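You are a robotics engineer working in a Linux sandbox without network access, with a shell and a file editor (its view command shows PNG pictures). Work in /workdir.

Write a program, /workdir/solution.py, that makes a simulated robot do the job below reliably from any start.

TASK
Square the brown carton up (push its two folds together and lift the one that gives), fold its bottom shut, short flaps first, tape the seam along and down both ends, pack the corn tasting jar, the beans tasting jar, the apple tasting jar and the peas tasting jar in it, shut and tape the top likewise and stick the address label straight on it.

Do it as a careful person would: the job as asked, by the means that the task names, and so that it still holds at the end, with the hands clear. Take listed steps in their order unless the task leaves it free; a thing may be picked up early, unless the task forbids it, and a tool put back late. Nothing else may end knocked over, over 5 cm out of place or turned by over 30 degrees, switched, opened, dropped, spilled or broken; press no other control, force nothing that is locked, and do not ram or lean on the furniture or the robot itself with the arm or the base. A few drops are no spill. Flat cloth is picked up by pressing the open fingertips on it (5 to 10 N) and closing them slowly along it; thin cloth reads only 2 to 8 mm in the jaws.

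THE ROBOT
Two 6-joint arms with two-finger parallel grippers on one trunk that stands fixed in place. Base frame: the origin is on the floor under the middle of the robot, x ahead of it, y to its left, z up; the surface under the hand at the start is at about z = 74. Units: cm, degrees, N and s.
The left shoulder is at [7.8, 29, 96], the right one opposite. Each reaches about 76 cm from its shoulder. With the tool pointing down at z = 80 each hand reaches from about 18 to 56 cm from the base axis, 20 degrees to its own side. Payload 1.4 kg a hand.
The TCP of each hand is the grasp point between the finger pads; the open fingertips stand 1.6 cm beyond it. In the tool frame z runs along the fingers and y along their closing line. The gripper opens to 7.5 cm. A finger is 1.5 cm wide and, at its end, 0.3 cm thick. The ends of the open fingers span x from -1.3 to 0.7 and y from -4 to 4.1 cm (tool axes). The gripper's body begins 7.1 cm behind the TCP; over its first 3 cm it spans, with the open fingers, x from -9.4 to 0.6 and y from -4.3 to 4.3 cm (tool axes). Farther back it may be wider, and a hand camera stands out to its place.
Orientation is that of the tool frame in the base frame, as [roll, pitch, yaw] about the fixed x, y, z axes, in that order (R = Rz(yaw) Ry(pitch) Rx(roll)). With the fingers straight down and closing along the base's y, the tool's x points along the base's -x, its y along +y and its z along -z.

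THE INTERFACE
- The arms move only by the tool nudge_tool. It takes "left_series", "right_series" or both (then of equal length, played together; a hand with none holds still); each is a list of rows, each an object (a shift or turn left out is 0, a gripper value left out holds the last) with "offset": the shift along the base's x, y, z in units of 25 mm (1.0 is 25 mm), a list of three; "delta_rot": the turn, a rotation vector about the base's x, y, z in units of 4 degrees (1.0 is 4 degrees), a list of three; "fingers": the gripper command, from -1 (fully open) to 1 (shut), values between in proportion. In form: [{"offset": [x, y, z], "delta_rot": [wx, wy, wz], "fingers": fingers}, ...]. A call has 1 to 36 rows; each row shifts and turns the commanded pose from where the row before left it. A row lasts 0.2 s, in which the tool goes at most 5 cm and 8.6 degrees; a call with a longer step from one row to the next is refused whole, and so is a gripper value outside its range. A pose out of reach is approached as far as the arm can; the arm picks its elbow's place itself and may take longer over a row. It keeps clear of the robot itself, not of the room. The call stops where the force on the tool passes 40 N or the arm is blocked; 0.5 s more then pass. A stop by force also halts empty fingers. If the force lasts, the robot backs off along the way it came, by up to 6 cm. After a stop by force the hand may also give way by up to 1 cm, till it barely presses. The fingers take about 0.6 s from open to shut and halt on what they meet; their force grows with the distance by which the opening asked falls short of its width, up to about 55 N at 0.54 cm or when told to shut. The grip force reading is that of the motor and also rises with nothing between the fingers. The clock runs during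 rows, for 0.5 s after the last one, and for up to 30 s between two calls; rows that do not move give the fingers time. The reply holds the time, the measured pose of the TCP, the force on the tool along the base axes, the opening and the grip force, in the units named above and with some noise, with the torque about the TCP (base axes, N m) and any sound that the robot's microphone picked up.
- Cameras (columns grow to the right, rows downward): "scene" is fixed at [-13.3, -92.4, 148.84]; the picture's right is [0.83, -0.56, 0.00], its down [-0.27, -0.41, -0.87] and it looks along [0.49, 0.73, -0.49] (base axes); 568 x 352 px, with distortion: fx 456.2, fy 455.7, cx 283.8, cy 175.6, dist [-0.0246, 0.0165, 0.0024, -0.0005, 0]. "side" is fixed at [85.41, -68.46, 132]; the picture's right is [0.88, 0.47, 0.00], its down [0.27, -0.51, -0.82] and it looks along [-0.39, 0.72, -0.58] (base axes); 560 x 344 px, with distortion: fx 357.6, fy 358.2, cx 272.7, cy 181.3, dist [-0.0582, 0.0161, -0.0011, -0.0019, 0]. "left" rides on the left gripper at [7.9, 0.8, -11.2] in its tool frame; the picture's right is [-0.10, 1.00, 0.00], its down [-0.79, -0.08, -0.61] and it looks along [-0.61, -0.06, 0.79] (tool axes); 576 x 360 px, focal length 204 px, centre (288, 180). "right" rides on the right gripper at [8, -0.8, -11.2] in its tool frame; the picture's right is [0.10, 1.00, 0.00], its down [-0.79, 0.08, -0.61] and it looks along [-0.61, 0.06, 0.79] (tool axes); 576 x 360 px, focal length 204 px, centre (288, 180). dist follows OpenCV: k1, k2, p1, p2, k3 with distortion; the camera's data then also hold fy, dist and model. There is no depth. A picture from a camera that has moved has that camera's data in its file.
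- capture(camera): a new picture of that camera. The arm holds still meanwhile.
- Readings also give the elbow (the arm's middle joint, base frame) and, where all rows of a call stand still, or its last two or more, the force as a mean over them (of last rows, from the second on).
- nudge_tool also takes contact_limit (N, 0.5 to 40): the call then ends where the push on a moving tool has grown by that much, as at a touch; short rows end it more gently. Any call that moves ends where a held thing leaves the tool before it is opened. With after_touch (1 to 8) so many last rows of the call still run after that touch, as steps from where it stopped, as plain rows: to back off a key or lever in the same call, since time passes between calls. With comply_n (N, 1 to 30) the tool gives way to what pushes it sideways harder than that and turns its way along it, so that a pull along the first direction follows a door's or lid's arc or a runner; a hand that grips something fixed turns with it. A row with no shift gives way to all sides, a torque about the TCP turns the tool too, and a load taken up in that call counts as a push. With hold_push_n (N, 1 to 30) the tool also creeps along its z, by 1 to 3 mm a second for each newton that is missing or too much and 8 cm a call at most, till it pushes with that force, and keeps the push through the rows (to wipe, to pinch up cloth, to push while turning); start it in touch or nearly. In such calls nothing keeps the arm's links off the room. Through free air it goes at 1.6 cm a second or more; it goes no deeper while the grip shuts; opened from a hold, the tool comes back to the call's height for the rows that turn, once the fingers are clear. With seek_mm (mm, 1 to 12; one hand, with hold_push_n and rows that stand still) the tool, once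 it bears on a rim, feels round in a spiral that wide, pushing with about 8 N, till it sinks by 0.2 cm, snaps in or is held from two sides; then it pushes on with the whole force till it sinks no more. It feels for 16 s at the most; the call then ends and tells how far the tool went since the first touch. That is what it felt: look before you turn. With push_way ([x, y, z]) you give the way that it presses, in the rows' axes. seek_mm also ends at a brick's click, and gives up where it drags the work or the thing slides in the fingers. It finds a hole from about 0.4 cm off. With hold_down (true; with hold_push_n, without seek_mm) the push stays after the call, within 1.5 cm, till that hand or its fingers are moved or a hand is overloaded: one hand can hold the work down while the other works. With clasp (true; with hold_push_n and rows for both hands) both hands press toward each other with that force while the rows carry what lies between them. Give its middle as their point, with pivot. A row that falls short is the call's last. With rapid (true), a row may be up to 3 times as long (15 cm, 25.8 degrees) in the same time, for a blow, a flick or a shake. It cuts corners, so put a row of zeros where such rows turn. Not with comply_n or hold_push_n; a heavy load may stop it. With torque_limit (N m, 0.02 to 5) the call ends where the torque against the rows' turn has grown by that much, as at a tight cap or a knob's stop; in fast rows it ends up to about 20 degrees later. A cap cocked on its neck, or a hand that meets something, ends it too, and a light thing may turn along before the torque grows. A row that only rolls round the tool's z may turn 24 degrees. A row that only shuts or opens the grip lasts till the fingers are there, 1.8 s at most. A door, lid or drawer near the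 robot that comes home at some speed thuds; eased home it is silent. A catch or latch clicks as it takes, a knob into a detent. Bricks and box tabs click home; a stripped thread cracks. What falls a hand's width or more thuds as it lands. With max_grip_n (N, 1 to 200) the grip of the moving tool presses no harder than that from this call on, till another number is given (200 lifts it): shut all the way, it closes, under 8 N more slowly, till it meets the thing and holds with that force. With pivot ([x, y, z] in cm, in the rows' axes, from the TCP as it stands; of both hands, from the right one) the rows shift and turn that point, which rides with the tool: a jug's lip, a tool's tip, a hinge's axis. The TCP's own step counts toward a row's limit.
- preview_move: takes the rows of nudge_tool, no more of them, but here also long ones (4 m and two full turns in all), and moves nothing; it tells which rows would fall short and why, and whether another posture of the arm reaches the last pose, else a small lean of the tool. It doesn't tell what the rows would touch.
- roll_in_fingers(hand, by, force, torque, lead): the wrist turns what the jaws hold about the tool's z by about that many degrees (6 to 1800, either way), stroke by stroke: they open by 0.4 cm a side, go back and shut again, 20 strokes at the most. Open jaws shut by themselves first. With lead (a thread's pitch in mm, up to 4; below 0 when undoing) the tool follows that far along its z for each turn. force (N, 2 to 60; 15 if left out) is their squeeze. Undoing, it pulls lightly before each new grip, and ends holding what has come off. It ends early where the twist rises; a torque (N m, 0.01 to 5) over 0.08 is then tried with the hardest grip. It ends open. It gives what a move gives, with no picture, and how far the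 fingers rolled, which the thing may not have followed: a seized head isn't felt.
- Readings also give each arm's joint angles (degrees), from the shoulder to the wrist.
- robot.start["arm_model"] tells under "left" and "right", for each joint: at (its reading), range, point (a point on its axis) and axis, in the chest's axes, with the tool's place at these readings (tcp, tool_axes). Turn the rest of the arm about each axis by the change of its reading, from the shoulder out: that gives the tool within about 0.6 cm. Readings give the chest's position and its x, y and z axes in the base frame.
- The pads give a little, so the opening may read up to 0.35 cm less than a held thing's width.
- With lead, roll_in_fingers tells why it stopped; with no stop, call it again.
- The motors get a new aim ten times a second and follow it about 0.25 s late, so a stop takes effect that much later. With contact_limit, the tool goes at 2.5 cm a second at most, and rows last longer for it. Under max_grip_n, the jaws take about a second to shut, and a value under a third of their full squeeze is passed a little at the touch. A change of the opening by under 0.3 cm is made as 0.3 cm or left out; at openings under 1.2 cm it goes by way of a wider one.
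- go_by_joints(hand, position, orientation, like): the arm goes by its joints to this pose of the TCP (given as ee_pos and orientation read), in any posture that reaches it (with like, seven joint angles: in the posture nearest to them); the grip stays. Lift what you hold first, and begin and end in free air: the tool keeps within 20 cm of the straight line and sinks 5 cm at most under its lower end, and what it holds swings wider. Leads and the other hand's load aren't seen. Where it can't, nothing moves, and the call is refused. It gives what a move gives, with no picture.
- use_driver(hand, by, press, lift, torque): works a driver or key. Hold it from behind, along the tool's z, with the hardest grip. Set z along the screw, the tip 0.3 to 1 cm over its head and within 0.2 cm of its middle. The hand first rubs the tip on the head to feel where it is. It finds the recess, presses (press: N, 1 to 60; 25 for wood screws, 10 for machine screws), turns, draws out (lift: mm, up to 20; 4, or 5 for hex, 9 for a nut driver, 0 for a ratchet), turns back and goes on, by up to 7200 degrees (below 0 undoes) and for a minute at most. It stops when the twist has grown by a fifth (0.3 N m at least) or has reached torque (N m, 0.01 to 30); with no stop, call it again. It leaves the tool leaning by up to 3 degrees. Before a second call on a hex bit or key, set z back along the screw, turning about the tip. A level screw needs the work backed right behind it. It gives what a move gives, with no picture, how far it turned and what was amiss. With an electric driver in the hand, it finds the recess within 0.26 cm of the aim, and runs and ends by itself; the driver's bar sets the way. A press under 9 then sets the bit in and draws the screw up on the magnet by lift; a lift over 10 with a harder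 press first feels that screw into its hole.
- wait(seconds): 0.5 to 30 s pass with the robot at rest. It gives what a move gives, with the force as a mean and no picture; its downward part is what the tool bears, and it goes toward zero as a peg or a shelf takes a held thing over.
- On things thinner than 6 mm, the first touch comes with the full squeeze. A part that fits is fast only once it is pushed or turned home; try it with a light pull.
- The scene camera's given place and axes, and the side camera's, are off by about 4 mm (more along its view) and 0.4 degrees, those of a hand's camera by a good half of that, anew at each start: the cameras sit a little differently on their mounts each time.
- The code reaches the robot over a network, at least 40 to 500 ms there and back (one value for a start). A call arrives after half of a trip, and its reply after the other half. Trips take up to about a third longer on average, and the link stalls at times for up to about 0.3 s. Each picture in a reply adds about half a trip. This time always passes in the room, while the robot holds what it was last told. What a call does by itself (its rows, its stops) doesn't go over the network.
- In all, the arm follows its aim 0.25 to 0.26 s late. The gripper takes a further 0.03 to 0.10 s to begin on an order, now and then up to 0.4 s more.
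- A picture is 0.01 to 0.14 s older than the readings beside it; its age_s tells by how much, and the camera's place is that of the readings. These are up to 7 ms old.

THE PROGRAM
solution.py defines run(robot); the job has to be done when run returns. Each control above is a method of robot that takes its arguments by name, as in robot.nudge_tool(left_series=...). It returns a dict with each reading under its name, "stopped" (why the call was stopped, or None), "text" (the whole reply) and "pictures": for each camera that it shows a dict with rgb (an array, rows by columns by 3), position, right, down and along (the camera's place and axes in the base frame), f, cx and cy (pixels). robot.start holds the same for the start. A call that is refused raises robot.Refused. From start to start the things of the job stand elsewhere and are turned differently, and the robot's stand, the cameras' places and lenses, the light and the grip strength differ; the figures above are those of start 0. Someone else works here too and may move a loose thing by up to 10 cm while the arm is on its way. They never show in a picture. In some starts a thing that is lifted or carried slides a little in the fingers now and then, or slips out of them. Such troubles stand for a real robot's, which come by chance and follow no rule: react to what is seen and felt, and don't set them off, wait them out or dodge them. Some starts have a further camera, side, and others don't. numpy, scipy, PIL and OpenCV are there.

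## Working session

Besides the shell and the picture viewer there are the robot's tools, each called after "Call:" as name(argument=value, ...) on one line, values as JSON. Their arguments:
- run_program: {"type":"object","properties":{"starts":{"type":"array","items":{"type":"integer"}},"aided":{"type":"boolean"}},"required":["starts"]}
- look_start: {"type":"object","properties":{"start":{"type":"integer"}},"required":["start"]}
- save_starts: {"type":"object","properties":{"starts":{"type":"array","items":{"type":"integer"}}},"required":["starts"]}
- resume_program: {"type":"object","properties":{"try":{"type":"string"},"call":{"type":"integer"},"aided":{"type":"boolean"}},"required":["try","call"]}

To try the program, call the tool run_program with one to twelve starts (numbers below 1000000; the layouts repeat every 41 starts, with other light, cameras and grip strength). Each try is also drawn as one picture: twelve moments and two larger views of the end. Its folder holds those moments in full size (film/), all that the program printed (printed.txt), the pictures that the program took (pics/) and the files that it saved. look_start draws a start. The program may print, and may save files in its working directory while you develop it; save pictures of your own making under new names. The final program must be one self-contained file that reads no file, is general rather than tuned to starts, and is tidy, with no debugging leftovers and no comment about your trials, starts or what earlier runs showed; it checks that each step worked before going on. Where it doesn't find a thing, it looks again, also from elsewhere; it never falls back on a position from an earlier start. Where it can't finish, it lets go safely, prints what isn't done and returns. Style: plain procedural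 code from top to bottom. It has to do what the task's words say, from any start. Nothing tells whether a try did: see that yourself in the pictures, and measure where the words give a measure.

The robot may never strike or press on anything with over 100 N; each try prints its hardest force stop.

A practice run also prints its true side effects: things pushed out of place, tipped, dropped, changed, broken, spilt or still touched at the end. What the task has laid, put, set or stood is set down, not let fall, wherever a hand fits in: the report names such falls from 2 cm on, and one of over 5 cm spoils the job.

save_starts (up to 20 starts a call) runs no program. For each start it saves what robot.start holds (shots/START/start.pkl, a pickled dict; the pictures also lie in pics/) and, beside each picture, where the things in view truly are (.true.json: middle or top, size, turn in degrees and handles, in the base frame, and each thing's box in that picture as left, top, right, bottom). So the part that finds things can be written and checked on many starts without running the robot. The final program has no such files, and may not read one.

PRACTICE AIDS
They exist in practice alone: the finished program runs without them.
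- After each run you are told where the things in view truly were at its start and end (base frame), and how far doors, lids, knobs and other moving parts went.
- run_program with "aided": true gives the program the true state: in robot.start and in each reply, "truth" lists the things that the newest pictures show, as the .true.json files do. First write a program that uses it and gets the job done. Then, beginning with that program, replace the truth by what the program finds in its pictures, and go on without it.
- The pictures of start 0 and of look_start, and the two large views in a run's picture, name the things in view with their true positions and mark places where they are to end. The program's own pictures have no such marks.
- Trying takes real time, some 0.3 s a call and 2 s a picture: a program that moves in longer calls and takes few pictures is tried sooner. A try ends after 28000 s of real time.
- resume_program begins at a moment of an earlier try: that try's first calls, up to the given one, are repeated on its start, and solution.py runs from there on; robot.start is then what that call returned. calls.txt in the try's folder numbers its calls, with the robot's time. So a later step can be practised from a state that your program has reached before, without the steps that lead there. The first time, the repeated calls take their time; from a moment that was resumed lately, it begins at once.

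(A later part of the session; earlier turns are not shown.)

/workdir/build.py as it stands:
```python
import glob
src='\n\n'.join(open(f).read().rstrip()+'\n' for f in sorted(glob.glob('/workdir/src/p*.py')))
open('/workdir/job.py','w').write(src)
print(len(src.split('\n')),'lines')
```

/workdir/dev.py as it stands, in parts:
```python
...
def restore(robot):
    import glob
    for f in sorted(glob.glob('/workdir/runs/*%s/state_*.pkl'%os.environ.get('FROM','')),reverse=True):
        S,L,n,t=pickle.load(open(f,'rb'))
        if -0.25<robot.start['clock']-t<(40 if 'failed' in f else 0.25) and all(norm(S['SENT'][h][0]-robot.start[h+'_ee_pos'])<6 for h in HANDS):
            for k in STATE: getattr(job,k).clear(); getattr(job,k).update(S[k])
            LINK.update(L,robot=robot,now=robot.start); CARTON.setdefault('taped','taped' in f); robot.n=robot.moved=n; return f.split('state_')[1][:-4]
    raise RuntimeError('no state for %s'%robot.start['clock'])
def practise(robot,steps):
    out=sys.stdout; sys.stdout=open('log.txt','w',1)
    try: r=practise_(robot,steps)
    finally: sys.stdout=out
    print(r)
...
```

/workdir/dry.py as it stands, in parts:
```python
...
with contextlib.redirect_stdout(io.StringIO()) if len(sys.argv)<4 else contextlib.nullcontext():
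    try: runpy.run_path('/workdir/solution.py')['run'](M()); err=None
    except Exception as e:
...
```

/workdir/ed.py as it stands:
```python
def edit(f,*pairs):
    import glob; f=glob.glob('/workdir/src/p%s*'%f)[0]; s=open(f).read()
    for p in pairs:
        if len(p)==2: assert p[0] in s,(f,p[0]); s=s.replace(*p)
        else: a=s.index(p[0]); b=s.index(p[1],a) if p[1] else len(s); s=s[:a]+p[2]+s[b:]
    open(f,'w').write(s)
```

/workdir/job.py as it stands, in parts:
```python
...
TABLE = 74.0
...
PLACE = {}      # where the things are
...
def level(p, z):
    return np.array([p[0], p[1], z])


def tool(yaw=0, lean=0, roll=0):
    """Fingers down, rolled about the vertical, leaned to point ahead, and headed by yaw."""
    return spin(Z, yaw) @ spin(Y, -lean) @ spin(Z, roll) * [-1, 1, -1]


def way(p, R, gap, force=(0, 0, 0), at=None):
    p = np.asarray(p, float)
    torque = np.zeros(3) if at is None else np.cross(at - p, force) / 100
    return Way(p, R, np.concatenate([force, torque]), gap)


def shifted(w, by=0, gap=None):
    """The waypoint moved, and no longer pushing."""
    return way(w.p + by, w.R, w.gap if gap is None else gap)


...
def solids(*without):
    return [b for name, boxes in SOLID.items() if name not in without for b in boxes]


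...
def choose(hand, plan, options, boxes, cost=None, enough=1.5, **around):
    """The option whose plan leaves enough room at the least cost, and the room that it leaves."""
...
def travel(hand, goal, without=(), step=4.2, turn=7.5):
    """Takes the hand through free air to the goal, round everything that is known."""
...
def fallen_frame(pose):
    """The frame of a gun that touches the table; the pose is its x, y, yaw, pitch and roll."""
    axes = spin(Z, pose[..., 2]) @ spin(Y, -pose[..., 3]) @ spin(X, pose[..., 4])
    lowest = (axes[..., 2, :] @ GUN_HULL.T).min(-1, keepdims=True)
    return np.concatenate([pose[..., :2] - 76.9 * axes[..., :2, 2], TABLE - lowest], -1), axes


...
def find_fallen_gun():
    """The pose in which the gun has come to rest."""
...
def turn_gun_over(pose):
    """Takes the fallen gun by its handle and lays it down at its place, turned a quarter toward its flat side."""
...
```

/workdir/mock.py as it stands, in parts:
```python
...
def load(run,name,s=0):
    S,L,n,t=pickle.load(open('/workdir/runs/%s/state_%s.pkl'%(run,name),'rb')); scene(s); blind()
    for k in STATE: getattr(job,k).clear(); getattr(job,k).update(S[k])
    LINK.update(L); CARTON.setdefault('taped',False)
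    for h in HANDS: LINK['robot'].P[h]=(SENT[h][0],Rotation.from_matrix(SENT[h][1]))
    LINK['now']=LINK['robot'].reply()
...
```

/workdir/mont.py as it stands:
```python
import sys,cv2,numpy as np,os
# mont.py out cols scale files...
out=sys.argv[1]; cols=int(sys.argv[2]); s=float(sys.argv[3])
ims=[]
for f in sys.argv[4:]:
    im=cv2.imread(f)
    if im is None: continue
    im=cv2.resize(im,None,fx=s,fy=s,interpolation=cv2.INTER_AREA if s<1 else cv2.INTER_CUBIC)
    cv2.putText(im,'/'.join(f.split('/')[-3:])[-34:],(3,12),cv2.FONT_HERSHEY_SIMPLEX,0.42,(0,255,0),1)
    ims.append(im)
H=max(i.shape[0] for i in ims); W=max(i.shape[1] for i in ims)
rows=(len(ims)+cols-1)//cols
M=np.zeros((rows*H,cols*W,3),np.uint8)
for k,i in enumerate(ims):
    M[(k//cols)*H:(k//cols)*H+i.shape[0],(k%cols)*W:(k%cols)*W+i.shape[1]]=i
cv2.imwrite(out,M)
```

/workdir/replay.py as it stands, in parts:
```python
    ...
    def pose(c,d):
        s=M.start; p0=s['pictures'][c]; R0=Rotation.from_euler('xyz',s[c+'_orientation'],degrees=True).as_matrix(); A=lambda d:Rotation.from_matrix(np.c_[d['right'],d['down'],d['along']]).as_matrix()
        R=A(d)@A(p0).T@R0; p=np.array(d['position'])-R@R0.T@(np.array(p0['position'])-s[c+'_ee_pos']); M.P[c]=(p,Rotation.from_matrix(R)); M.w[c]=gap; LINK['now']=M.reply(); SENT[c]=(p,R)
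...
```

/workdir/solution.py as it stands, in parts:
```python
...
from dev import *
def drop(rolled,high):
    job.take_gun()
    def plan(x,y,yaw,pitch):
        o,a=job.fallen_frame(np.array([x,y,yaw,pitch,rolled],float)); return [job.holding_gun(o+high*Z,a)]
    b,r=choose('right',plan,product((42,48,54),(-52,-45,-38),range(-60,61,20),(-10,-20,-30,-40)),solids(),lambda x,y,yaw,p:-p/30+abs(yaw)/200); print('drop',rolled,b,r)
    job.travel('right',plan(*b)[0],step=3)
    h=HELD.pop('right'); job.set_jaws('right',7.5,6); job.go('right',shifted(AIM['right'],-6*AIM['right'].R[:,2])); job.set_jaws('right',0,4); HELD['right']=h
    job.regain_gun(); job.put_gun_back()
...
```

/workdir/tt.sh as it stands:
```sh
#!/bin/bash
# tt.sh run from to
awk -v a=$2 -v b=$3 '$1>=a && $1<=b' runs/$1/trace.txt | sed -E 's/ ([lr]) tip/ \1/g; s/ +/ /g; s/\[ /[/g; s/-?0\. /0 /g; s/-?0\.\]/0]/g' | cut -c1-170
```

Call:
resume_program(try="151_start232", call=318, aided=true)

```text
start 232: the program crashed; ended at 529 s after 0 calls; force stops 0; side effects: none; picture: runs/152_start232/film.png
truly, at the start (base frame, cm): brown carton middle [44.5, -13.0, 74.2], turned -109.0 degrees; corn tasting jar middle [40.3, 25.3, 77.9], turned -180.0 degrees; brown carton inside top [40.7, -11.7, 81.1], turned -109.0 degrees; beans tasting jar middle [31.3, 25.2, 77.9], turned -180.0 degrees; apple tasting jar middle [40.4, 16.7, 77.9], turned -180.0 degrees; peas tasting jar middle [31.4, 16.6, 77.9], turned -180.0 degrees; address label middle [52.4, 11.5, 81.5], turned -105.0 degrees; tasting jar board middle [35.8, 20.9, 74.4], turned -180.0 degrees; brown carton left bottom flap middle [38.2, -7.9, 74.8], turned to 0.0 degrees (shut 90.0, open 0.0); brown carton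 front bottom flap middle [36.9, -10.3, 74.2], turned to 0.0 degrees (shut 90.0, open 0.0); brown carton left wall middle [45.4, -10.4, 74.8], turned to 2.0 degrees (shut 90.0, open 0.0); brown carton back bottom flap middle [32.4, -23.1, 75.0], turned to 0.0 degrees (shut 90.0, open 0.0); brown carton right bottom flap middle [31.8, -25.8, 74.4], turned to -0.0 degrees (shut 90.0, open 0.0); brown carton back wall middle [39.9, -25.7, 75.0], turned to 178.0 degrees (shut 90.0, open 0.0); brown carton left top flap middle [52.6, -13.0, 74.8], turned to 0.0 degrees (shut 90.0, open 0.0); brown carton front top flap middle [52.0, -15.7, 74.2], turned to 0.0 degrees (shut 90.0, open 0.0)
truly, at the end (base frame, cm): brown carton middle [43.5, -2.2, 85.4], turned -173.0 degrees; corn tasting jar middle [40.3, 25.3, 77.9], turned -180.0 degrees; brown carton inside top [44.3, -9.1, 89.4], turned -173.0 degrees; beans tasting jar middle [31.3, 25.2, 77.9], turned -180.0 degrees; apple tasting jar middle [40.4, 16.7, 77.9], turned -180.0 degrees; peas tasting jar middle [31.4, 16.6, 77.9], turned -180.0 degrees; address label middle [52.4, 11.5, 81.5], turned -105.0 degrees; brown carton right bottom flap middle [38.1, -9.9, 89.6], turned to 90.0 degrees (shut 90.0, open 0.0); brown carton right wall middle [34.7, -10.3, 85.4], turned to 89.8 degrees (shut 90.0, open 0.0); brown carton back bottom flap middle [44.7, -12.6, 89.9], turned to 90.3 degrees (shut 90.0, open 0.0); brown carton front bottom flap middle [43.9, -5.6, 89.9], turned to 90.4 degrees (shut 90.0, open 0.0); brown carton back wall middle [45.2, -16.0, 85.4], turned to 90.2 degrees (shut 90.0, open 0.0); brown carton right top flap middle [34.7, -10.3, 77.8], turned to 0.0 degrees (shut 90.0, open 0.0);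 brown carton left bottom flap middle [50.5, -8.3, 89.6], turned to 90.0 degrees (shut 90.0, open 0.0); tasting jar board middle [35.8, 20.9, 74.4], turned -180.0 degrees; brown carton back top flap middle [45.2, -15.9, 77.4], turned to 1.5 degrees (shut 90.0, open 0.0)
truly, parts that move: brown carton left bottom flap turns from 90 (shut) to 0 (open) degrees: 0 at the start, 0 to 90 on the way, 90 at the end; brown carton front bottom flap turns from 90 (shut) to 0 (open) degrees: 0 at the start, 0 to 90.4 on the way, 90.4 at the end; brown carton left wall turns from 90 (shut) to 0 (open) degrees: 2 at the start, 2 to 2 on the way, 2 at the end; brown carton back bottom flap turns from 90 (shut) to 0 (open) degrees: 0 at the start, 0 to 90.3 on the way, 90.3 at the end; brown carton right bottom flap turns from 90 (shut) to 0 (open) degrees: -0 at the start, -0 to 90 on the way, 90 at the end; brown carton back wall turns from 90 (shut) to 0 (open) degrees: 178 at the start, 90.2 to 178 on the way, 90.2 at the end; brown carton left top flap turns from 90 (shut) to 0 (open) degrees: 0 at the start, 0 to 0 on the way, 0 at the end; brown carton front top flap turns from 90 (shut) to 0 (open) degrees: 0 at the start, 0 to 3.1 on the way, 3.1 at the end
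Traceback (most recent call last):
  File "solution.py", line 22, in run
    practise(robot,[('taped',None)]+[('d%d'%k,lambda a=a:drop(*a)) for k,a in enumerate([(150,2),(90,2),(70,12),(40,15),(-140,3)])])
    ~~~~~~~~^^^^^^^^^^^^^^^^^^^^^^^^^^^^^^^^^^^^^^^^^^^^^^^^^^^^^^^^^^^^^^^^^^^^^^^^^^^^^^^^^^^^^^^^^^^^^^^^^^^^^^^^^^^^^^^^^^^^^^^^
  File "/workdir/dev.py", line 86, in practise
    try: r=practise_(robot,steps)
           ~~~~~~~~~^^^^^^^^^^^^^
  File "/workdir/dev.py", line 91, in practise_
    if robot.start['clock']>1: steps=steps[names.index(restore(robot))+1:]
                                                       ~~~~~~~^^^^^^^
  File "/workdir/dev.py", line 83, in restore
    raise RuntimeError('no state for %s'%robot.start['clock'])
RuntimeError: no state for 529.3
```

```bash
cd /workdir && cut -c1-200 runs/152*/log.txt
```

```text
(no output)
```

```bash
cd /workdir && ./py -c "
import pickle,dev; print(pickle.load(open('runs/151_start232/state_taped.pkl','rb'))[2:])"; sed -i "s/if -0.25<robot.start\['clock'\]-t<(40 if 'failed' in f else 0.25)/if -1<robot.start['clock']-t<(40 if 'failed' in f else 1)/" dev.py
```

```text
(318, 529.0)
```

Call:
resume_program(try="151_start232", call=318, aided=true)

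```text
start 232: the program ran to its end; ended at 546 s after 14 calls; force stops 0; side effects: gift gun is still touched; picture: runs/153_start232/film.png
truly, at the start (base frame, cm): brown carton middle [44.5, -13.0, 74.2], turned -109.0 degrees; corn tasting jar middle [40.3, 25.3, 77.9], turned -180.0 degrees; brown carton inside top [40.7, -11.7, 81.1], turned -109.0 degrees; beans tasting jar middle [31.3, 25.2, 77.9], turned -180.0 degrees; apple tasting jar middle [40.4, 16.7, 77.9], turned -180.0 degrees; peas tasting jar middle [31.4, 16.6, 77.9], turned -180.0 degrees; address label middle [52.4, 11.5, 81.5], turned -105.0 degrees; tasting jar board middle [35.8, 20.9, 74.4], turned -180.0 degrees; brown carton left bottom flap middle [38.2, -7.9, 74.8], turned to 0.0 degrees (shut 90.0, open 0.0); brown carton front bottom flap middle [36.9, -10.3, 74.2], turned to 0.0 degrees (shut 90.0, open 0.0); brown carton left wall middle [45.4, -10.4, 74.8], turned to 2.0 degrees (shut 90.0, open 0.0); brown carton back bottom flap middle [32.4, -23.1, 75.0], turned to 0.0 degrees (shut 90.0, open 0.0); brown carton right bottom flap middle [31.8, -25.8, 74.4], turned to -0.0 degrees (shut 90.0, open 0.0); brown carton back wall middle [39.9, -25.7, 75.0], turned to 178.0 degrees (shut 90.0, open 0.0); brown carton left top flap middle [52.6, -13.0, 74.8], turned to 0.0 degrees (shut 90.0, open 0.0); brown carton front top flap middle [52.0, -15.7, 74.2], turned to 0.0 degrees (shut 90.0, open 0.0)
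truly, at the end (base frame, cm): brown carton middle [43.5, -2.2, 85.4], turned -173.0 degrees; corn tasting jar middle [40.3, 25.3, 77.9], turned -180.0 degrees; brown carton inside top [44.3, -9.1, 89.4], turned -173.0 degrees; beans tasting jar middle [31.3, 25.2, 77.9], turned -180.0 degrees; apple tasting jar middle [40.4, 16.7, 77.9], turned -180.0 degrees; peas tasting jar middle [31.4, 16.6, 77.9], turned -180.0 degrees; address label middle [52.4, 11.5, 81.5], turned -105.0 degrees; red tape gun middle [46.4, -49.0, 85.5], turned -52.0 degrees; tasting jar board middle [35.8, 20.9, 74.4], turned -180.0 degrees; brown carton back wall middle [45.2, -16.0, 85.4], turned to 90.2 degrees (shut 90.0, open 0.0); green hose plug middle [58.9, -68.6, 75.6], turned 16.0 degrees; brown carton back top flap middle [45.2, -15.9, 77.4], turned to 1.5 degrees (shut 90.0, open 0.0); black hose plug middle [55.2, 25.9, 75.6], turned -34.0 degrees; black hose plug middle [55.0, 29.7, 75.6], turned 38.0 degrees; yellow hose plug middle [54.9, 33.5, 75.6], turned -11.0 degrees; green hose plug middle [59.0, -72.4, 75.6], turned -8.0 degrees
truly, parts that move: brown carton left bottom flap turns from 90 (shut) to 0 (open) degrees: 0 at the start, 0 to 90 on the way, 90 at the end; brown carton front bottom flap turns from 90 (shut) to 0 (open) degrees: 0 at the start, 0 to 90.4 on the way, 90.4 at the end; brown carton left wall turns from 90 (shut) to 0 (open) degrees: 2 at the start, 2 to 2 on the way, 2 at the end; brown carton back bottom flap turns from 90 (shut) to 0 (open) degrees: 0 at the start, 0 to 90.3 on the way, 90.3 at the end; brown carton right bottom flap turns from 90 (shut) to 0 (open) degrees: -0 at the start, -0 to 90 on the way, 90 at the end; brown carton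 back wall turns from 90 (shut) to 0 (open) degrees: 178 at the start, 90.2 to 178 on the way, 90.2 at the end; brown carton left top flap turns from 90 (shut) to 0 (open) degrees: 0 at the start, 0 to 0 on the way, 0 at the end; brown carton front top flap turns from 90 (shut) to 0 (open) degrees: 0 at the start, 0 to 0 on the way, 0 at the end
FAILED d0 n327 RuntimeError("a place is out of the right hand's reach") travel:434
```

```bash
cd /workdir && cut -c1-200 runs/153*/log.txt
```

```text
drop 150 (54, -52, -60, -40) -6.873457879128347
FAILED d0 n327 RuntimeError("a place is out of the right hand's reach") travel:434
== failed n328 t545
end n332 t545 est 43.9 -8.8 y6 s91 90 90 90 90 | true d0.4 -0.4 0.0 r0 0 1 s89 ? ? ? ?
```

```bash
cd /workdir && sed -i 's/range(-60,61,20),(-10,-20,-30,-40))/range(-80,81,20),(-10,-20,-30,-40,-50,-60,-70))/; s/(42,48,54)/(36,42,48,54)/; s/\[(150,2),(90,2),(70,12),(40,15),(-140,3)\]/[(85,1),(125,1),(-125,1),(70,12),(40,15)]/' solution.py && sed -i "s/^    job.travel('right',plan/    if r<0: return job.put_gun_back()\n    job.travel('right',plan/" solution.py
```

```text
(no output)
```

Call:
resume_program(try="151_start232", call=318, aided=true)

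```text
start 232: the program ran to its end; ended at 552 s after 16 calls; force stops 0; side effects: gift gun is still touched; picture: runs/154_start232/film.png
truly, at the start (base frame, cm): brown carton middle [44.5, -13.0, 74.2], turned -109.0 degrees; corn tasting jar middle [40.3, 25.3, 77.9], turned -180.0 degrees; brown carton inside top [40.7, -11.7, 81.1], turned -109.0 degrees; beans tasting jar middle [31.3, 25.2, 77.9], turned -180.0 degrees; apple tasting jar middle [40.4, 16.7, 77.9], turned -180.0 degrees; peas tasting jar middle [31.4, 16.6, 77.9], turned -180.0 degrees; address label middle [52.4, 11.5, 81.5], turned -105.0 degrees; tasting jar board middle [35.8, 20.9, 74.4], turned -180.0 degrees; brown carton left bottom flap middle [38.2, -7.9, 74.8], turned to 0.0 degrees (shut 90.0, open 0.0); brown carton front bottom flap middle [36.9, -10.3, 74.2], turned to 0.0 degrees (shut 90.0, open 0.0); brown carton left wall middle [45.4, -10.4, 74.8], turned to 2.0 degrees (shut 90.0, open 0.0); brown carton back bottom flap middle [32.4, -23.1, 75.0], turned to 0.0 degrees (shut 90.0, open 0.0); brown carton right bottom flap middle [31.8, -25.8, 74.4], turned to -0.0 degrees (shut 90.0, open 0.0); brown carton back wall middle [39.9, -25.7, 75.0], turned to 178.0 degrees (shut 90.0, open 0.0); brown carton left top flap middle [52.6, -13.0, 74.8], turned to 0.0 degrees (shut 90.0, open 0.0); brown carton front top flap middle [52.0, -15.7, 74.2], turned to 0.0 degrees (shut 90.0, open 0.0)
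truly, at the end (base frame, cm): brown carton middle [43.5, -2.2, 85.4], turned -173.0 degrees; corn tasting jar middle [40.3, 25.3, 77.9], turned -180.0 degrees; brown carton inside top [44.3, -9.1, 89.4], turned -173.0 degrees; beans tasting jar middle [31.3, 25.2, 77.9], turned -180.0 degrees; apple tasting jar middle [40.4, 16.7, 77.9], turned -180.0 degrees; peas tasting jar middle [31.4, 16.6, 77.9], turned -180.0 degrees; address label middle [52.4, 11.5, 81.5], turned -105.0 degrees; red tape gun middle [47.3, -38.6, 81.1], turned 2.0 degrees; brown carton back wall middle [45.2, -16.0, 85.4], turned to 90.2 degrees (shut 90.0, open 0.0); brown carton back top flap middle [45.2, -15.9, 77.4], turned to 1.5 degrees (shut 90.0, open 0.0); tasting jar board middle [35.8, 20.9, 74.4], turned -180.0 degrees; brown carton back bottom flap middle [44.7, -12.6, 89.9], turned to 90.3 degrees (shut 90.0, open 0.0); brown carton right wall middle [34.7, -10.3, 85.4], turned to 89.8 degrees (shut 90.0, open 0.0); brown carton right top flap middle [34.7, -10.3, 77.8], turned to 0.0 degrees (shut 90.0, open 0.0); brown carton right bottom flap middle [38.1, -9.9, 89.6], turned to 90.0 degrees (shut 90.0, open 0.0); brown carton left bottom flap middle [50.5, -8.3, 89.6], turned to 90.0 degrees (shut 90.0, open 0.0)
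truly, parts that move: brown carton left bottom flap turns from 90 (shut) to 0 (open) degrees: 0 at the start, 0 to 90 on the way, 90 at the end; brown carton front bottom flap turns from 90 (shut) to 0 (open) degrees: 0 at the start, 0 to 90.4 on the way, 90.4 at the end; brown carton left wall turns from 90 (shut) to 0 (open) degrees: 2 at the start, 2 to 2 on the way, 2 at the end; brown carton back bottom flap turns from 90 (shut) to 0 (open) degrees: 0 at the start, 0 to 90.3 on the way, 90.3 at the end; brown carton right bottom flap turns from 90 (shut) to 0 (open) degrees: -0 at the start, -0 to 90 on the way, 90 at the end; brown carton back wall turns from 90 (shut) to 0 (open) degrees: 178 at the start, 90.2 to 178 on the way, 90.2 at the end; brown carton left top flap turns from 90 (shut) to 0 (open) degrees: 0 at the start, 0 to 0 on the way, 0 at the end; brown carton front top flap turns from 90 (shut) to 0 (open) degrees: 0 at the start, 0 to 0 on the way, 0 at the end
FAILED d0 n329 RuntimeError("a place is out of the right hand's reach") send:320
```

```bash
cd /workdir && cut -c1-200 runs/154*/log.txt
```

```text
drop 85 (48, -38, 0, -10) 1.7554512776172033
FAILED d0 n329 RuntimeError("a place is out of the right hand's reach") send:320
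== failed n330 t551
end n334 t551 est 43.9 -8.8 y6 s91 90 90 90 90 | true d0.4 -0.4 0.1 r0 0 1 s89 90 ? 90 90
```

```bash
cd /workdir && sed -i "s/return \[job.holding_gun(o+high\*Z,a)\]/w=job.holding_gun(o+high*Z,a); return [w,shifted(w,-7*w.R[:,2]),shifted(w,-7*w.R[:,2])._replace(push=np.r_[-4.1*Z,np.cross(w.R@HELD['right']['middle'],-4.1*Z)\/100])]/" solution.py && grep -n "holding_gun" solution.py | cut -c1-100
```

```text
6:        o,a=job.fallen_frame(np.array([x,y,yaw,pitch,rolled],float)); w=job.holding_gun(o+high*Z,a
```

Call:
resume_program(try="151_start232", call=318, aided=true)

```text
start 232: the program ran to its end; ended at 664 s after 89 calls; force stops 0; side effects: gift gun is still touched; picture: runs/155_start232/film.png
truly, at the start (base frame, cm): brown carton middle [44.5, -13.0, 74.2], turned -109.0 degrees; corn tasting jar middle [40.3, 25.3, 77.9], turned -180.0 degrees; brown carton inside top [40.7, -11.7, 81.1], turned -109.0 degrees; beans tasting jar middle [31.3, 25.2, 77.9], turned -180.0 degrees; apple tasting jar middle [40.4, 16.7, 77.9], turned -180.0 degrees; peas tasting jar middle [31.4, 16.6, 77.9], turned -180.0 degrees; address label middle [52.4, 11.5, 81.5], turned -105.0 degrees; tasting jar board middle [35.8, 20.9, 74.4], turned -180.0 degrees; brown carton left bottom flap middle [38.2, -7.9, 74.8], turned to 0.0 degrees (shut 90.0, open 0.0); brown carton front bottom flap middle [36.9, -10.3, 74.2], turned to 0.0 degrees (shut 90.0, open 0.0); brown carton left wall middle [45.4, -10.4, 74.8], turned to 2.0 degrees (shut 90.0, open 0.0); brown carton back bottom flap middle [32.4, -23.1, 75.0], turned to 0.0 degrees (shut 90.0, open 0.0); brown carton right bottom flap middle [31.8, -25.8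, 74.4], turned to -0.0 degrees (shut 90.0, open 0.0); brown carton back wall middle [39.9, -25.7, 75.0], turned to 178.0 degrees (shut 90.0, open 0.0); brown carton left top flap middle [52.6, -13.0, 74.8], turned to 0.0 degrees (shut 90.0, open 0.0); brown carton front top flap middle [52.0, -15.7, 74.2], turned to 0.0 degrees (shut 90.0, open 0.0)
truly, at the end (base frame, cm): brown carton middle [43.5, -2.2, 85.4], turned -173.0 degrees; corn tasting jar middle [40.3, 25.3, 77.9], turned -180.0 degrees; brown carton inside top [44.3, -9.1, 89.4], turned -173.0 degrees; beans tasting jar middle [31.3, 25.2, 77.9], turned -180.0 degrees; apple tasting jar middle [40.4, 16.7, 77.9], turned -180.0 degrees; peas tasting jar middle [31.4, 16.6, 77.9], turned -180.0 degrees; address label middle [52.4, 11.5, 81.5], turned -105.0 degrees; green hose plug middle [59.0, -72.4, 75.6], turned -8.0 degrees; green hose plug middle [58.9, -68.6, 75.6], turned 16.0 degrees; red hose plug middle [59.2, -76.4, 75.6], turned 11.0 degrees; red tape gun middle [53.6, -59.3, 81.4], turned 80.0 degrees; long hose board middle [70.6, -77.9, 74.4], turned -88.0 degrees; green hose middle [72.7, -69.9, 75.2]; red hose middle [73.1, -77.8, 75.2]; tasting jar board middle [35.8, 20.9, 74.4], turned -180.0 degrees; blue hose middle [73.3, -85.7, 75.2]
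truly, parts that move: brown carton left bottom flap turns from 90 (shut) to 0 (open) degrees: 0 at the start, 0 to 90 on the way, 90 at the end; brown carton front bottom flap turns from 90 (shut) to 0 (open) degrees: 0 at the start, 0 to 90.4 on the way, 90.4 at the end; brown carton left wall turns from 90 (shut) to 0 (open) degrees: 2 at the start, 2 to 89.8 on the way, 89.8 at the end; brown carton back bottom flap turns from 90 (shut) to 0 (open) degrees: 0 at the start, 0 to 90.3 on the way, 90.3 at the end; brown carton right bottom flap turns from 90 (shut) to 0 (open) degrees: -0 at the start, -0 to 90 on the way, 90 at the end; brown carton back wall turns from 90 (shut) to 0 (open) degrees: 178 at the start, 90.2 to 178 on the way, 90.2 at the end; brown carton left top flap turns from 90 (shut) to 0 (open) degrees: 0 at the start, 0 to 0.4 on the way, 0.4 at the end; brown carton front top flap turns from 90 (shut) to 0 (open) degrees: 0 at the start, 0 to 0 on the way, 0 at the end
FAILED d2 n402 RuntimeError("a place is out of the right hand's reach") regain_gun:2148 find_fallen_gun:2098 glance:1004 travel:434
```

```bash
cd /workdir && cut -c1-200 runs/155*/log.txt
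```

```text
drop 85 (54, -38, -20, -10) 1.6000803163106778
inhand 333 0.43 [ 0.  -0.2  7.7] False
inhand 335 0.54 [ 0.1 -0.1  8. ] False
== d0 n342 t569
drop 125 (48, -38, 0, -60) 1.47332928902954
0.38 0.11 0.10 0.12 0.43 0.14 0.11 0.17 fallen 364 [ 56.4 -33.3   6.    1.2   0.8] 0.51 [56.7, -33.8, 76.9] 6.0
inhand 372 0.47 [ 0.  -0.4  4.2] True
inhand 374 0.55 [ 0.  -0.4  4.4] True
== d1 n381 t628
drop -125 (36, -52, -40, -60) 0.1612272798263974
0.07 0.11 0.11 0.10 0.08 0.08 0.08 0.08 FAILED d2 n402 RuntimeError("a place is out of the right hand's reach") regain_gun:2148 find_fallen_gun:2098 glance:1004 travel:434
== failed n403 t663
end no truth
```

```bash
cd /workdir && cat > tmp/e5.py <<'E'
from ed import edit
edit(8,("        middle = level(pose, TABLE + 3)\n","        middle = level(np.clip(pose[:3], PLACE['gun'] - 9, PLACE['gun'] + 9), TABLE + 3)\n"))
E
./py tmp/e5.py; python3 build.py; python3 - <<'E'
s=open('/workdir/solution.py').read()
a=s.index('def drop'); b=s.index('def run')
s=s[:a]+'''def flip():
    PLACE['gun home']=PLACE['gun']; G=job.GUN_RESTS
    for rest in ((6,90),(0,180)):
        p=job.find_fallen_gun(); p[4]-=360; job.GUN_RESTS=(rest,); job.turn_gun_over(p); job.GUN_RESTS=G
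'''+s[b:s.index('    practise')]+"    practise(robot,[('taped',None),('flip',flip),('back',job.tape_seam)])\n"
open('/workdir/solution.py','w').write(s)
E
```

```text
2469 lines
```

Call:
resume_program(try="151_start232", call=318, aided=true)

```text
start 232: the program ran to its end; ended at 582 s after 36 calls; force stops 0; side effects: gift gun is still touched; picture: runs/156_start232/film.png
truly, at the start (base frame, cm): brown carton middle [44.5, -13.0, 74.2], turned -109.0 degrees; corn tasting jar middle [40.3, 25.3, 77.9], turned -180.0 degrees; brown carton inside top [40.7, -11.7, 81.1], turned -109.0 degrees; beans tasting jar middle [31.3, 25.2, 77.9], turned -180.0 degrees; apple tasting jar middle [40.4, 16.7, 77.9], turned -180.0 degrees; peas tasting jar middle [31.4, 16.6, 77.9], turned -180.0 degrees; address label middle [52.4, 11.5, 81.5], turned -105.0 degrees; tasting jar board middle [35.8, 20.9, 74.4], turned -180.0 degrees; brown carton left bottom flap middle [38.2, -7.9, 74.8], turned to 0.0 degrees (shut 90.0, open 0.0); brown carton front bottom flap middle [36.9, -10.3, 74.2], turned to 0.0 degrees (shut 90.0, open 0.0); brown carton left wall middle [45.4, -10.4, 74.8], turned to 2.0 degrees (shut 90.0, open 0.0); brown carton back bottom flap middle [32.4, -23.1, 75.0], turned to 0.0 degrees (shut 90.0, open 0.0); brown carton right bottom flap middle [31.8, -25.8, 74.4], turned to -0.0 degrees (shut 90.0, open 0.0); brown carton back wall middle [39.9, -25.7, 75.0], turned to 178.0 degrees (shut 90.0, open 0.0); brown carton left top flap middle [52.6, -13.0, 74.8], turned to 0.0 degrees (shut 90.0, open 0.0); brown carton front top flap middle [52.0, -15.7, 74.2], turned to 0.0 degrees (shut 90.0, open 0.0)
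truly, at the end (base frame, cm): brown carton middle [43.5, -2.2, 85.4], turned -173.0 degrees; corn tasting jar middle [40.3, 25.3, 77.9], turned -180.0 degrees; brown carton inside top [44.3, -9.1, 89.4], turned -173.0 degrees; beans tasting jar middle [31.3, 25.2, 77.9], turned -180.0 degrees; apple tasting jar middle [40.4, 16.7, 77.9], turned -180.0 degrees; peas tasting jar middle [31.4, 16.6, 77.9], turned -180.0 degrees; address label middle [52.4, 11.5, 81.5], turned -105.0 degrees; red tape gun middle [42.7, -45.6, 85.5], turned -8.0 degrees; tasting jar board middle [35.8, 20.9, 74.4], turned -180.0 degrees; brown carton back wall middle [45.2, -16.0, 85.4], turned to 90.2 degrees (shut 90.0, open 0.0); black hose plug middle [55.2, 25.9, 75.6], turned -34.0 degrees; black hose plug middle [55.0, 29.7, 75.6], turned 38.0 degrees; yellow hose plug middle [54.9, 33.5, 75.6], turned -11.0 degrees; brown carton back top flap middle [45.2, -15.9, 77.4], turned to 1.5 degrees (shut 90.0, open 0.0); yellow hose plug middle [54.7, 37.3, 75.6], turned 15.0 degrees; green hose plug middle [58.9, -68.6, 75.6], turned 16.0 degrees
truly, parts that move: brown carton left bottom flap turns from 90 (shut) to 0 (open) degrees: 0 at the start, 0 to 90 on the way, 90 at the end; brown carton front bottom flap turns from 90 (shut) to 0 (open) degrees: 0 at the start, 0 to 90.4 on the way, 90.4 at the end; brown carton left wall turns from 90 (shut) to 0 (open) degrees: 2 at the start, 2 to 2 on the way, 2 at the end; brown carton back bottom flap turns from 90 (shut) to 0 (open) degrees: 0 at the start, 0 to 90.3 on the way, 90.3 at the end; brown carton right bottom flap turns from 90 (shut) to 0 (open) degrees: -0 at the start, -0 to 90 on the way, 90 at the end; brown carton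 back wall turns from 90 (shut) to 0 (open) degrees: 178 at the start, 90.2 to 178 on the way, 90.2 at the end; brown carton left top flap turns from 90 (shut) to 0 (open) degrees: 0 at the start, 0 to 0 on the way, 0 at the end; brown carton front top flap turns from 90 (shut) to 0 (open) degrees: 0 at the start, 0 to 0 on the way, 0 at the end
FAILED flip n349 RuntimeError("a place is out of the right hand's reach") turn_gun_over:2128 travel:434
```

```bash
cd /workdir && cut -c1-200 runs/156*/log.txt
```

```text
0.56 0.21 0.27 0.23 0.55 0.22 0.26 0.25 fallen 326 [ 46.2 -48.6 -51.8  -0.1   1.6] 0.55 [46.3, -49.0, 76.9] -52.0
choose ((10, 0, 0, -40, 12), np.float64(2.1143375756184484))
0.57 0.19 0.27 0.25 0.54 0.20 0.25 0.22 fallen 344 [ 42.4 -44.9  -8.1   0.6   1.4] 0.55 [42.6, -45.3, 76.9] -8.0
choose ((0, 0, -6, -60, 18), np.float64(-12.354588230253256))
FAILED flip n349 RuntimeError("a place is out of the right hand's reach") turn_gun_over:2128 travel:434
== failed n350 t581
end n354 t581 est 43.9 -8.8 y6 s91 90 90 90 90 | true d0.4 -0.4 0.0 r0 0 1 s89 ? ? ? ?
```

```bash
cd /workdir && ./tt.sh 156_start232 326 342; ./py mont.py tmp/a.png 3 0.85 $(ls runs/156_start232/film/*.png | sed -n 3,8p)
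```

```text
327 travel r[41. -44.7 83.7] d[0.2 -0.1 -0.1] F[1 0 0] T[0 0 0] w4.9
328 gets_to r[41.2 -44.6 76.9] d[0.5 0 -0.1] F[-1 0 1] T[0 0 0] w4.9
329 lift_gun r[41.1 -44.5 74.7] d[0.4 0.1 0 ] F[-1 -2 1] T[0 0 0] w4.9
330 set_jaws r[41.1 -44.6 74.7] d[0.4 0 -0.1] F[1 -1 4] T[0.2 -0.1 -0.1] w2.2
331 lift_gun r[40.8 -44.8 83.5] d[0.1 -0.2 -0.3] F[4 -1 -5] T[0.2 0.3 0 ] w2.2
332 travel r[40.7 -44.6 83.7] d[0 0.1 -0.4] F[0 -1 -3] T[0.2 0.3 0 ] w2.2
333 turn_gun_over r[40.8 -44.7 77.2] d[0.1 0 -0.5] F[-1 1 -4] T[0.2 0.3 0 ] w2.2
334 turn_gun_over r[40.9 -44.9 76. ] d[0.2 -0.1 -0.1] F[-1 1 3] T[-0.1 0.4 -0.1] w2.2
335 set_jaws r[41.2 -44.9 77.6] d[0.5 -0.1 1.4] F[0 -2 10] T[-0.5 0.6 0.1] w4.8
336 release r[36.4 -48.7 78.5] d[0.1 -0.1 -0.9] F[0 3 -2] T[0 0 0] w4.9
337 travel r[30.6 -41.5 93.5] d[0.3 0 0 ] F[1 -1 2] T[0 0 0] w7.5
341 travel r[32.8 -47.3 93.2] d[0.2 -0.2 -0.3] F[-1 0 0] T[0 0 0] w7.5
```

View /workdir/tmp/a.png

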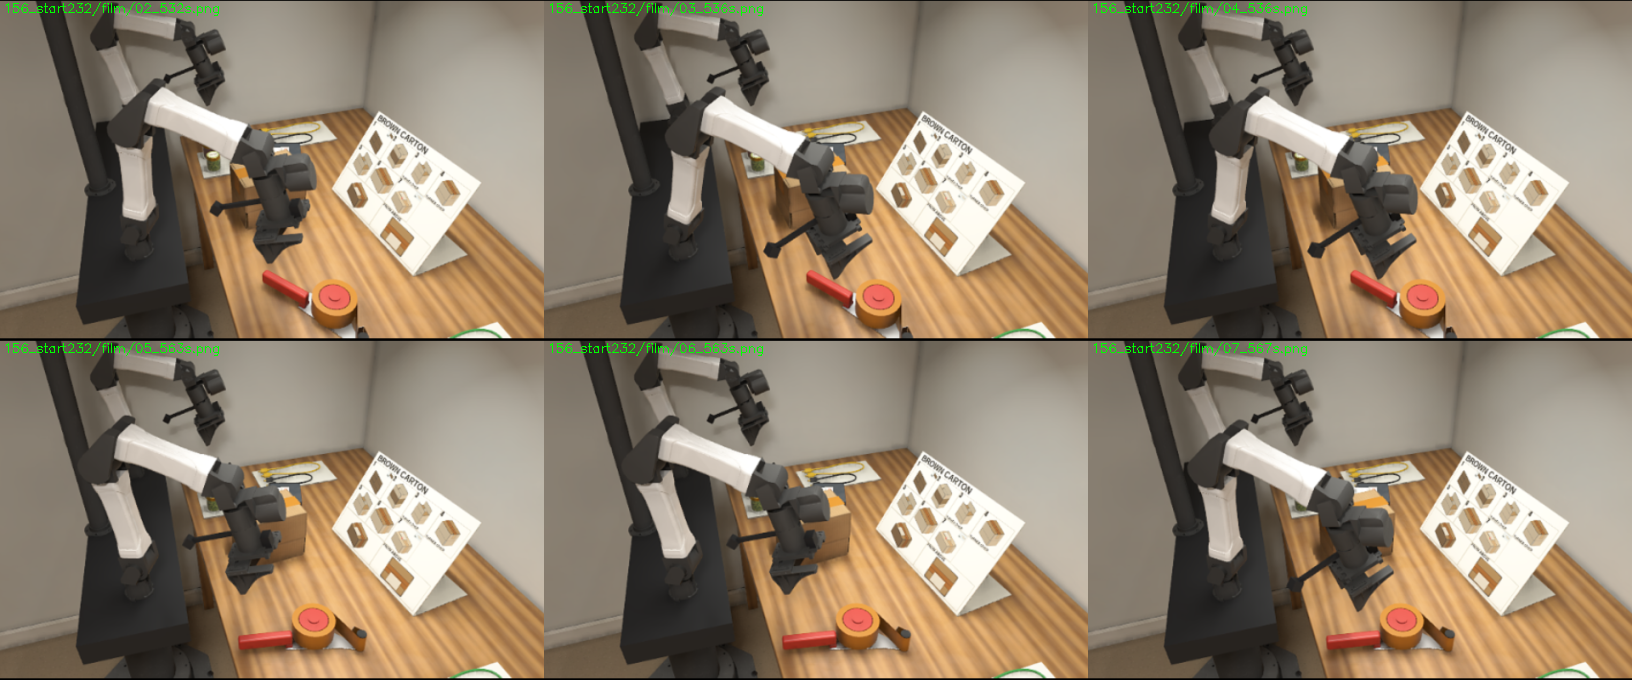

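```bash
cd /workdir && ./py -c "
import pickle,dev
for f in ('148_start232/state_found','148_start232/state_failed','151_start232/state_taped'):
    P=pickle.load(open('runs/%s.pkl'%f,'rb'))[0]['PLACE']; print(P['gun'],P.get('gun home'))"; grep "settle gun" runs/148_start232/trace.txt | head -8; grep "settle gun" runs/153_start232/trace.txt; ./py mont.py tmp/a.png 3 0.85 $(ls runs/151_start232/film/*.png | sed -n 8,12p) $(ls runs/156_start232/film/*.png | sed -n 1p)
```

```text
[ 44.11 -50.07   2.41] None
[ 49.05 -50.41  -0.63] [ 44.64 -49.85   2.84]
[ 44.64 -49.85   2.84] None
45 settle gun 22 [ 44.  -50.5   1.7] 0.50
191 settle gun 1 [ 44.6 -49.8   2.8] 0.58
192 settle gun 1 [ 44.6 -49.8   2.8] 0.59
250 settle gun 1 [ 48.8 -50.1  -8.5] 0.10
250 settle gun 1 [ 39.6 -46.6  91.3] 0.18
250 settle gun 1 [ 37.6 -39.4 -86.1] 0.04
250 settle gun 1 [ 35.9 -44.3  -5.4] 0.04
252 settle gun 1 [ 45.2 -37.7  31. ] 0.27
320 settle gun 1 [ 44.6 -49.8   2.3] 0.25
320 settle gun 1 [ 46.6 -48.5 -51. ] 0.46
322 settle gun 1 [ 46.5 -48.7 -51.5] 0.60
```

View /workdir/tmp/a.png

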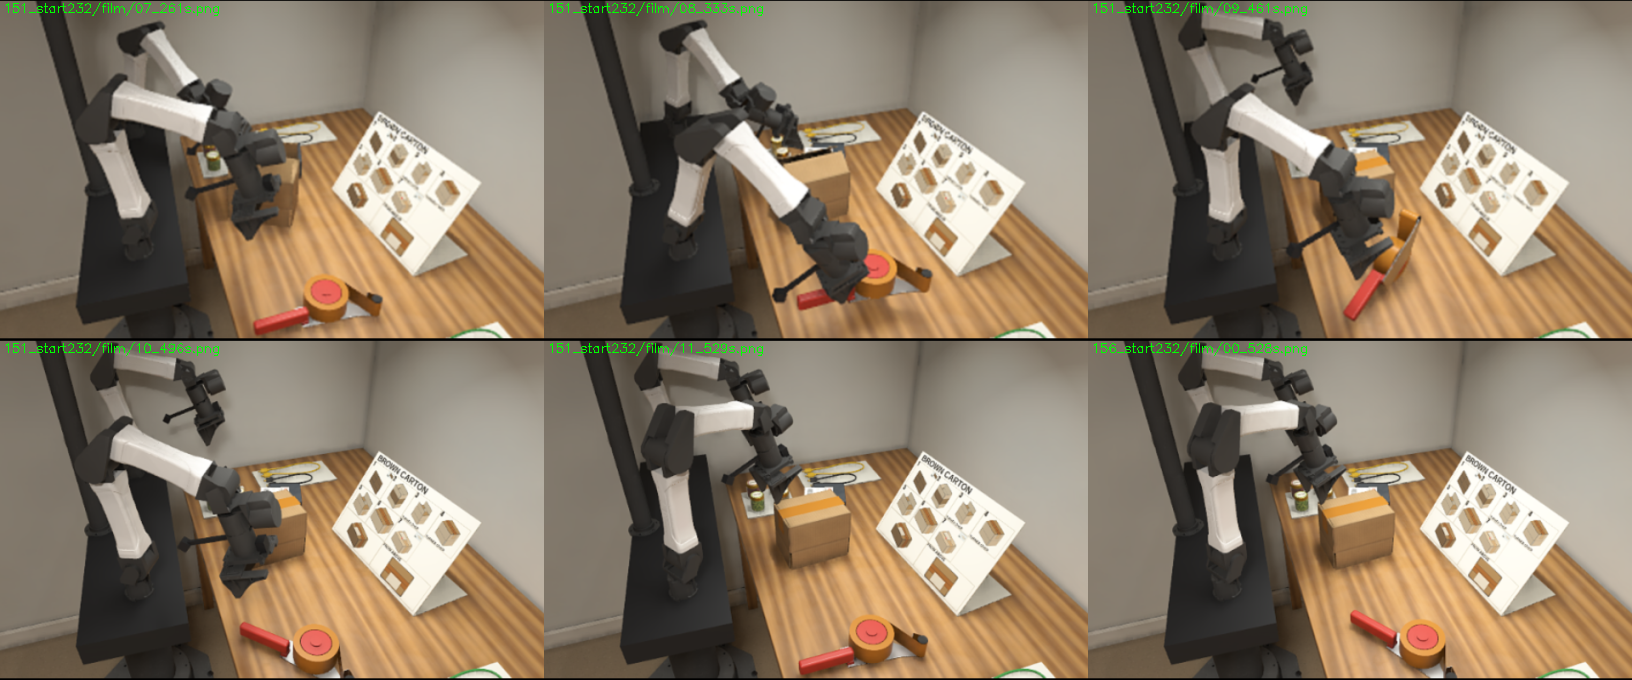

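```bash
cd /workdir && cat > tmp/e6.py <<'E'
from ed import edit
edit(8,("def turn_gun_over(pose):","    travel('right', above)\n    if lift_gun",'''def turn_gun_over(pose, pitch, rolled):
    """Takes the fallen gun by its handle and sets it down near its place, pitched and rolled so."""
    def plan(lean, *offset):
        at = way(origin + axes @ [-6.8, -1.85, 76.6] - 0.3 * Z, tool(pose[2], lean), 4.9 + abs(axes[2, 1]))
        there, turn = fallen_frame(np.r_[PLACE['gun home'] + offset, pitch, rolled])
        down = way(there + turn @ axes.T @ (at.p - origin), turn @ axes.T @ at.R, 0)
        return [shifted(at, 9 * Z), at, shifted(down, 8 * Z), down, shifted(down, Z - 6 * down.R[:, 2], at.gap)]

    (origin, axes), options = fallen_frame(pose), product(range(-10, 51, 10), (-12, -6, 0), (-6, 0, 6), range(-60, 61, 20))
    above, at, over, down, clear = plan(*choose('right', plan, options, solids('gun', 'table'),
                                                lambda lean, x, y, yaw: (abs(x) + abs(y) + abs(yaw) / 5) / 60)[0])
'''),
("""        if abs(pose[4]) > 45:
            turn_gun_over(pose)
""","""        if pose[4] > 135:
            turn_gun_over(pose, 22, -103)
        elif abs(pose[4]) > 45:
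            turn_gun_over(pose, 0, 22 * np.sign(pose[4]))
"""))
E
./py tmp/e6.py; python3 build.py; python3 - <<'E'
s=open('/workdir/solution.py').read()
a=s.index('def flip'); b=s.index('def run')
s=s[:a]+'''def flip():
    PLACE['gun home']=PLACE['gun']
    for rest in ((22,-80),(0,-158)): job.turn_gun_over(job.find_fallen_gun(),*rest)
'''+s[b:]
open('/workdir/solution.py','w').write(s)
E
```

```text
2465 lines
```

Call:
resume_program(try="151_start232", call=318, aided=true)

```text
start 232: the program ran to its end; ended at 626 s after 63 calls; force stops 0; side effects: none; picture: runs/157_start232/film.png
truly, at the start (base frame, cm): brown carton middle [44.5, -13.0, 74.2], turned -109.0 degrees; corn tasting jar middle [40.3, 25.3, 77.9], turned -180.0 degrees; brown carton inside top [40.7, -11.7, 81.1], turned -109.0 degrees; beans tasting jar middle [31.3, 25.2, 77.9], turned -180.0 degrees; apple tasting jar middle [40.4, 16.7, 77.9], turned -180.0 degrees; peas tasting jar middle [31.4, 16.6, 77.9], turned -180.0 degrees; address label middle [52.4, 11.5, 81.5], turned -105.0 degrees; tasting jar board middle [35.8, 20.9, 74.4], turned -180.0 degrees; brown carton left bottom flap middle [38.2, -7.9, 74.8], turned to 0.0 degrees (shut 90.0, open 0.0); brown carton front bottom flap middle [36.9, -10.3, 74.2], turned to 0.0 degrees (shut 90.0, open 0.0); brown carton left wall middle [45.4, -10.4, 74.8], turned to 2.0 degrees (shut 90.0, open 0.0); brown carton back bottom flap middle [32.4, -23.1, 75.0], turned to 0.0 degrees (shut 90.0, open 0.0); brown carton right bottom flap middle [31.8, -25.8, 74.4], turned to -0.0 degrees (shut 90.0, open 0.0); brown carton back wall middle [39.9, -25.7, 75.0], turned to 178.0 degrees (shut 90.0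, open 0.0); brown carton left top flap middle [52.6, -13.0, 74.8], turned to 0.0 degrees (shut 90.0, open 0.0); brown carton front top flap middle [52.0, -15.7, 74.2], turned to 0.0 degrees (shut 90.0, open 0.0)
truly, at the end (base frame, cm): brown carton middle [43.5, -2.2, 85.4], turned -173.0 degrees; corn tasting jar middle [40.3, 25.3, 77.9], turned -180.0 degrees; brown carton inside top [44.3, -9.1, 89.4], turned -173.0 degrees; beans tasting jar middle [31.3, 25.2, 77.9], turned -180.0 degrees; apple tasting jar middle [40.4, 16.7, 77.9], turned -180.0 degrees; peas tasting jar middle [31.4, 16.6, 77.9], turned -180.0 degrees; address label middle [52.4, 11.5, 81.5], turned -105.0 degrees; red tape gun middle [43.2, -47.9, 76.7], turned 1.0 degrees; tasting jar board middle [35.8, 20.9, 74.4], turned -180.0 degrees; black hose plug middle [55.2, 25.9, 75.6], turned -34.0 degrees; black hose plug middle [55.0, 29.7, 75.6], turned 38.0 degrees; yellow hose plug middle [54.9, 33.5, 75.6], turned -11.0 degrees; yellow hose plug middle [54.7, 37.3, 75.6], turned 15.0 degrees; label feeder middle [55.6, 10.6, 77.7], turned -105.0 degrees; brown carton front bottom flap middle [43.9, -5.6, 89.9], turned to 90.4 degrees (shut 90.0, open 0.0); brown carton back wall middle [45.2, -16.0, 85.4], turned to 90.2 degrees (shut 90.0, open 0.0)
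truly, parts that move: brown carton left bottom flap turns from 90 (shut) to 0 (open) degrees: 0 at the start, 0 to 90 on the way, 90 at the end; brown carton front bottom flap turns from 90 (shut) to 0 (open) degrees: 0 at the start, 0 to 90.4 on the way, 90.4 at the end; brown carton left wall turns from 90 (shut) to 0 (open) degrees: 2 at the start, 2 to 2 on the way, 2 at the end; brown carton back bottom flap turns from 90 (shut) to 0 (open) degrees: 0 at the start, 0 to 90.3 on the way, 90.3 at the end; brown carton right bottom flap turns from 90 (shut) to 0 (open) degrees: -0 at the start, -0 to 90 on the way, 90 at the end; brown carton back wall turns from 90 (shut) to 0 (open) degrees: 178 at the start, 90.2 to 178 on the way, 90.2 at the end; brown carton left top flap turns from 90 (shut) to 0 (open) degrees: 0 at the start, 0 to 0 on the way, 0 at the end; brown carton front top flap turns from 90 (shut) to 0 (open) degrees: 0 at the start, 0 to 3.1 on the way, 3.1 at the end
FAILED back n376 RuntimeError('the fallen tape gun is not found') tape_seam:2156 regain_gun:2142 find_fallen_gun:2106
```

```bash
cd /workdir && cut -c1-200 runs/157*/log.txt
```

```text
0.56 0.21 0.27 0.24 0.55 0.22 0.26 0.25 fallen 326 [ 46.2 -48.6 -51.8  -0.2   1.6] 0.55 [46.3, -49.0, 76.9] -52.0
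0.12 0.23 0.10 0.42 0.09 0.25 0.07 0.41 fallen 344 [ 45.7 -50.6   5.8  21.3 -88.2] 0.42 [45.8, -51.1, 78.9] 5.0
== flip n355 t587
0.00 0.01 0.15 0.01 0.00 0.00 0.00 0.00 0.00 0.00 0.00 0.00 0.00 0.00 0.00 0.00 -0.01 -0.00 0.05 -0.03 FAILED back n376 RuntimeError('the fallen tape gun is not found') tape_seam:2156 regain_gun:2142 
== failed n377 t625
end n381 t625 est 43.9 -8.8 y6 s91 90 90 90 90 | true d0.4 -0.3 0.1 r0 0 1 s89 ? 90 ? ?
```

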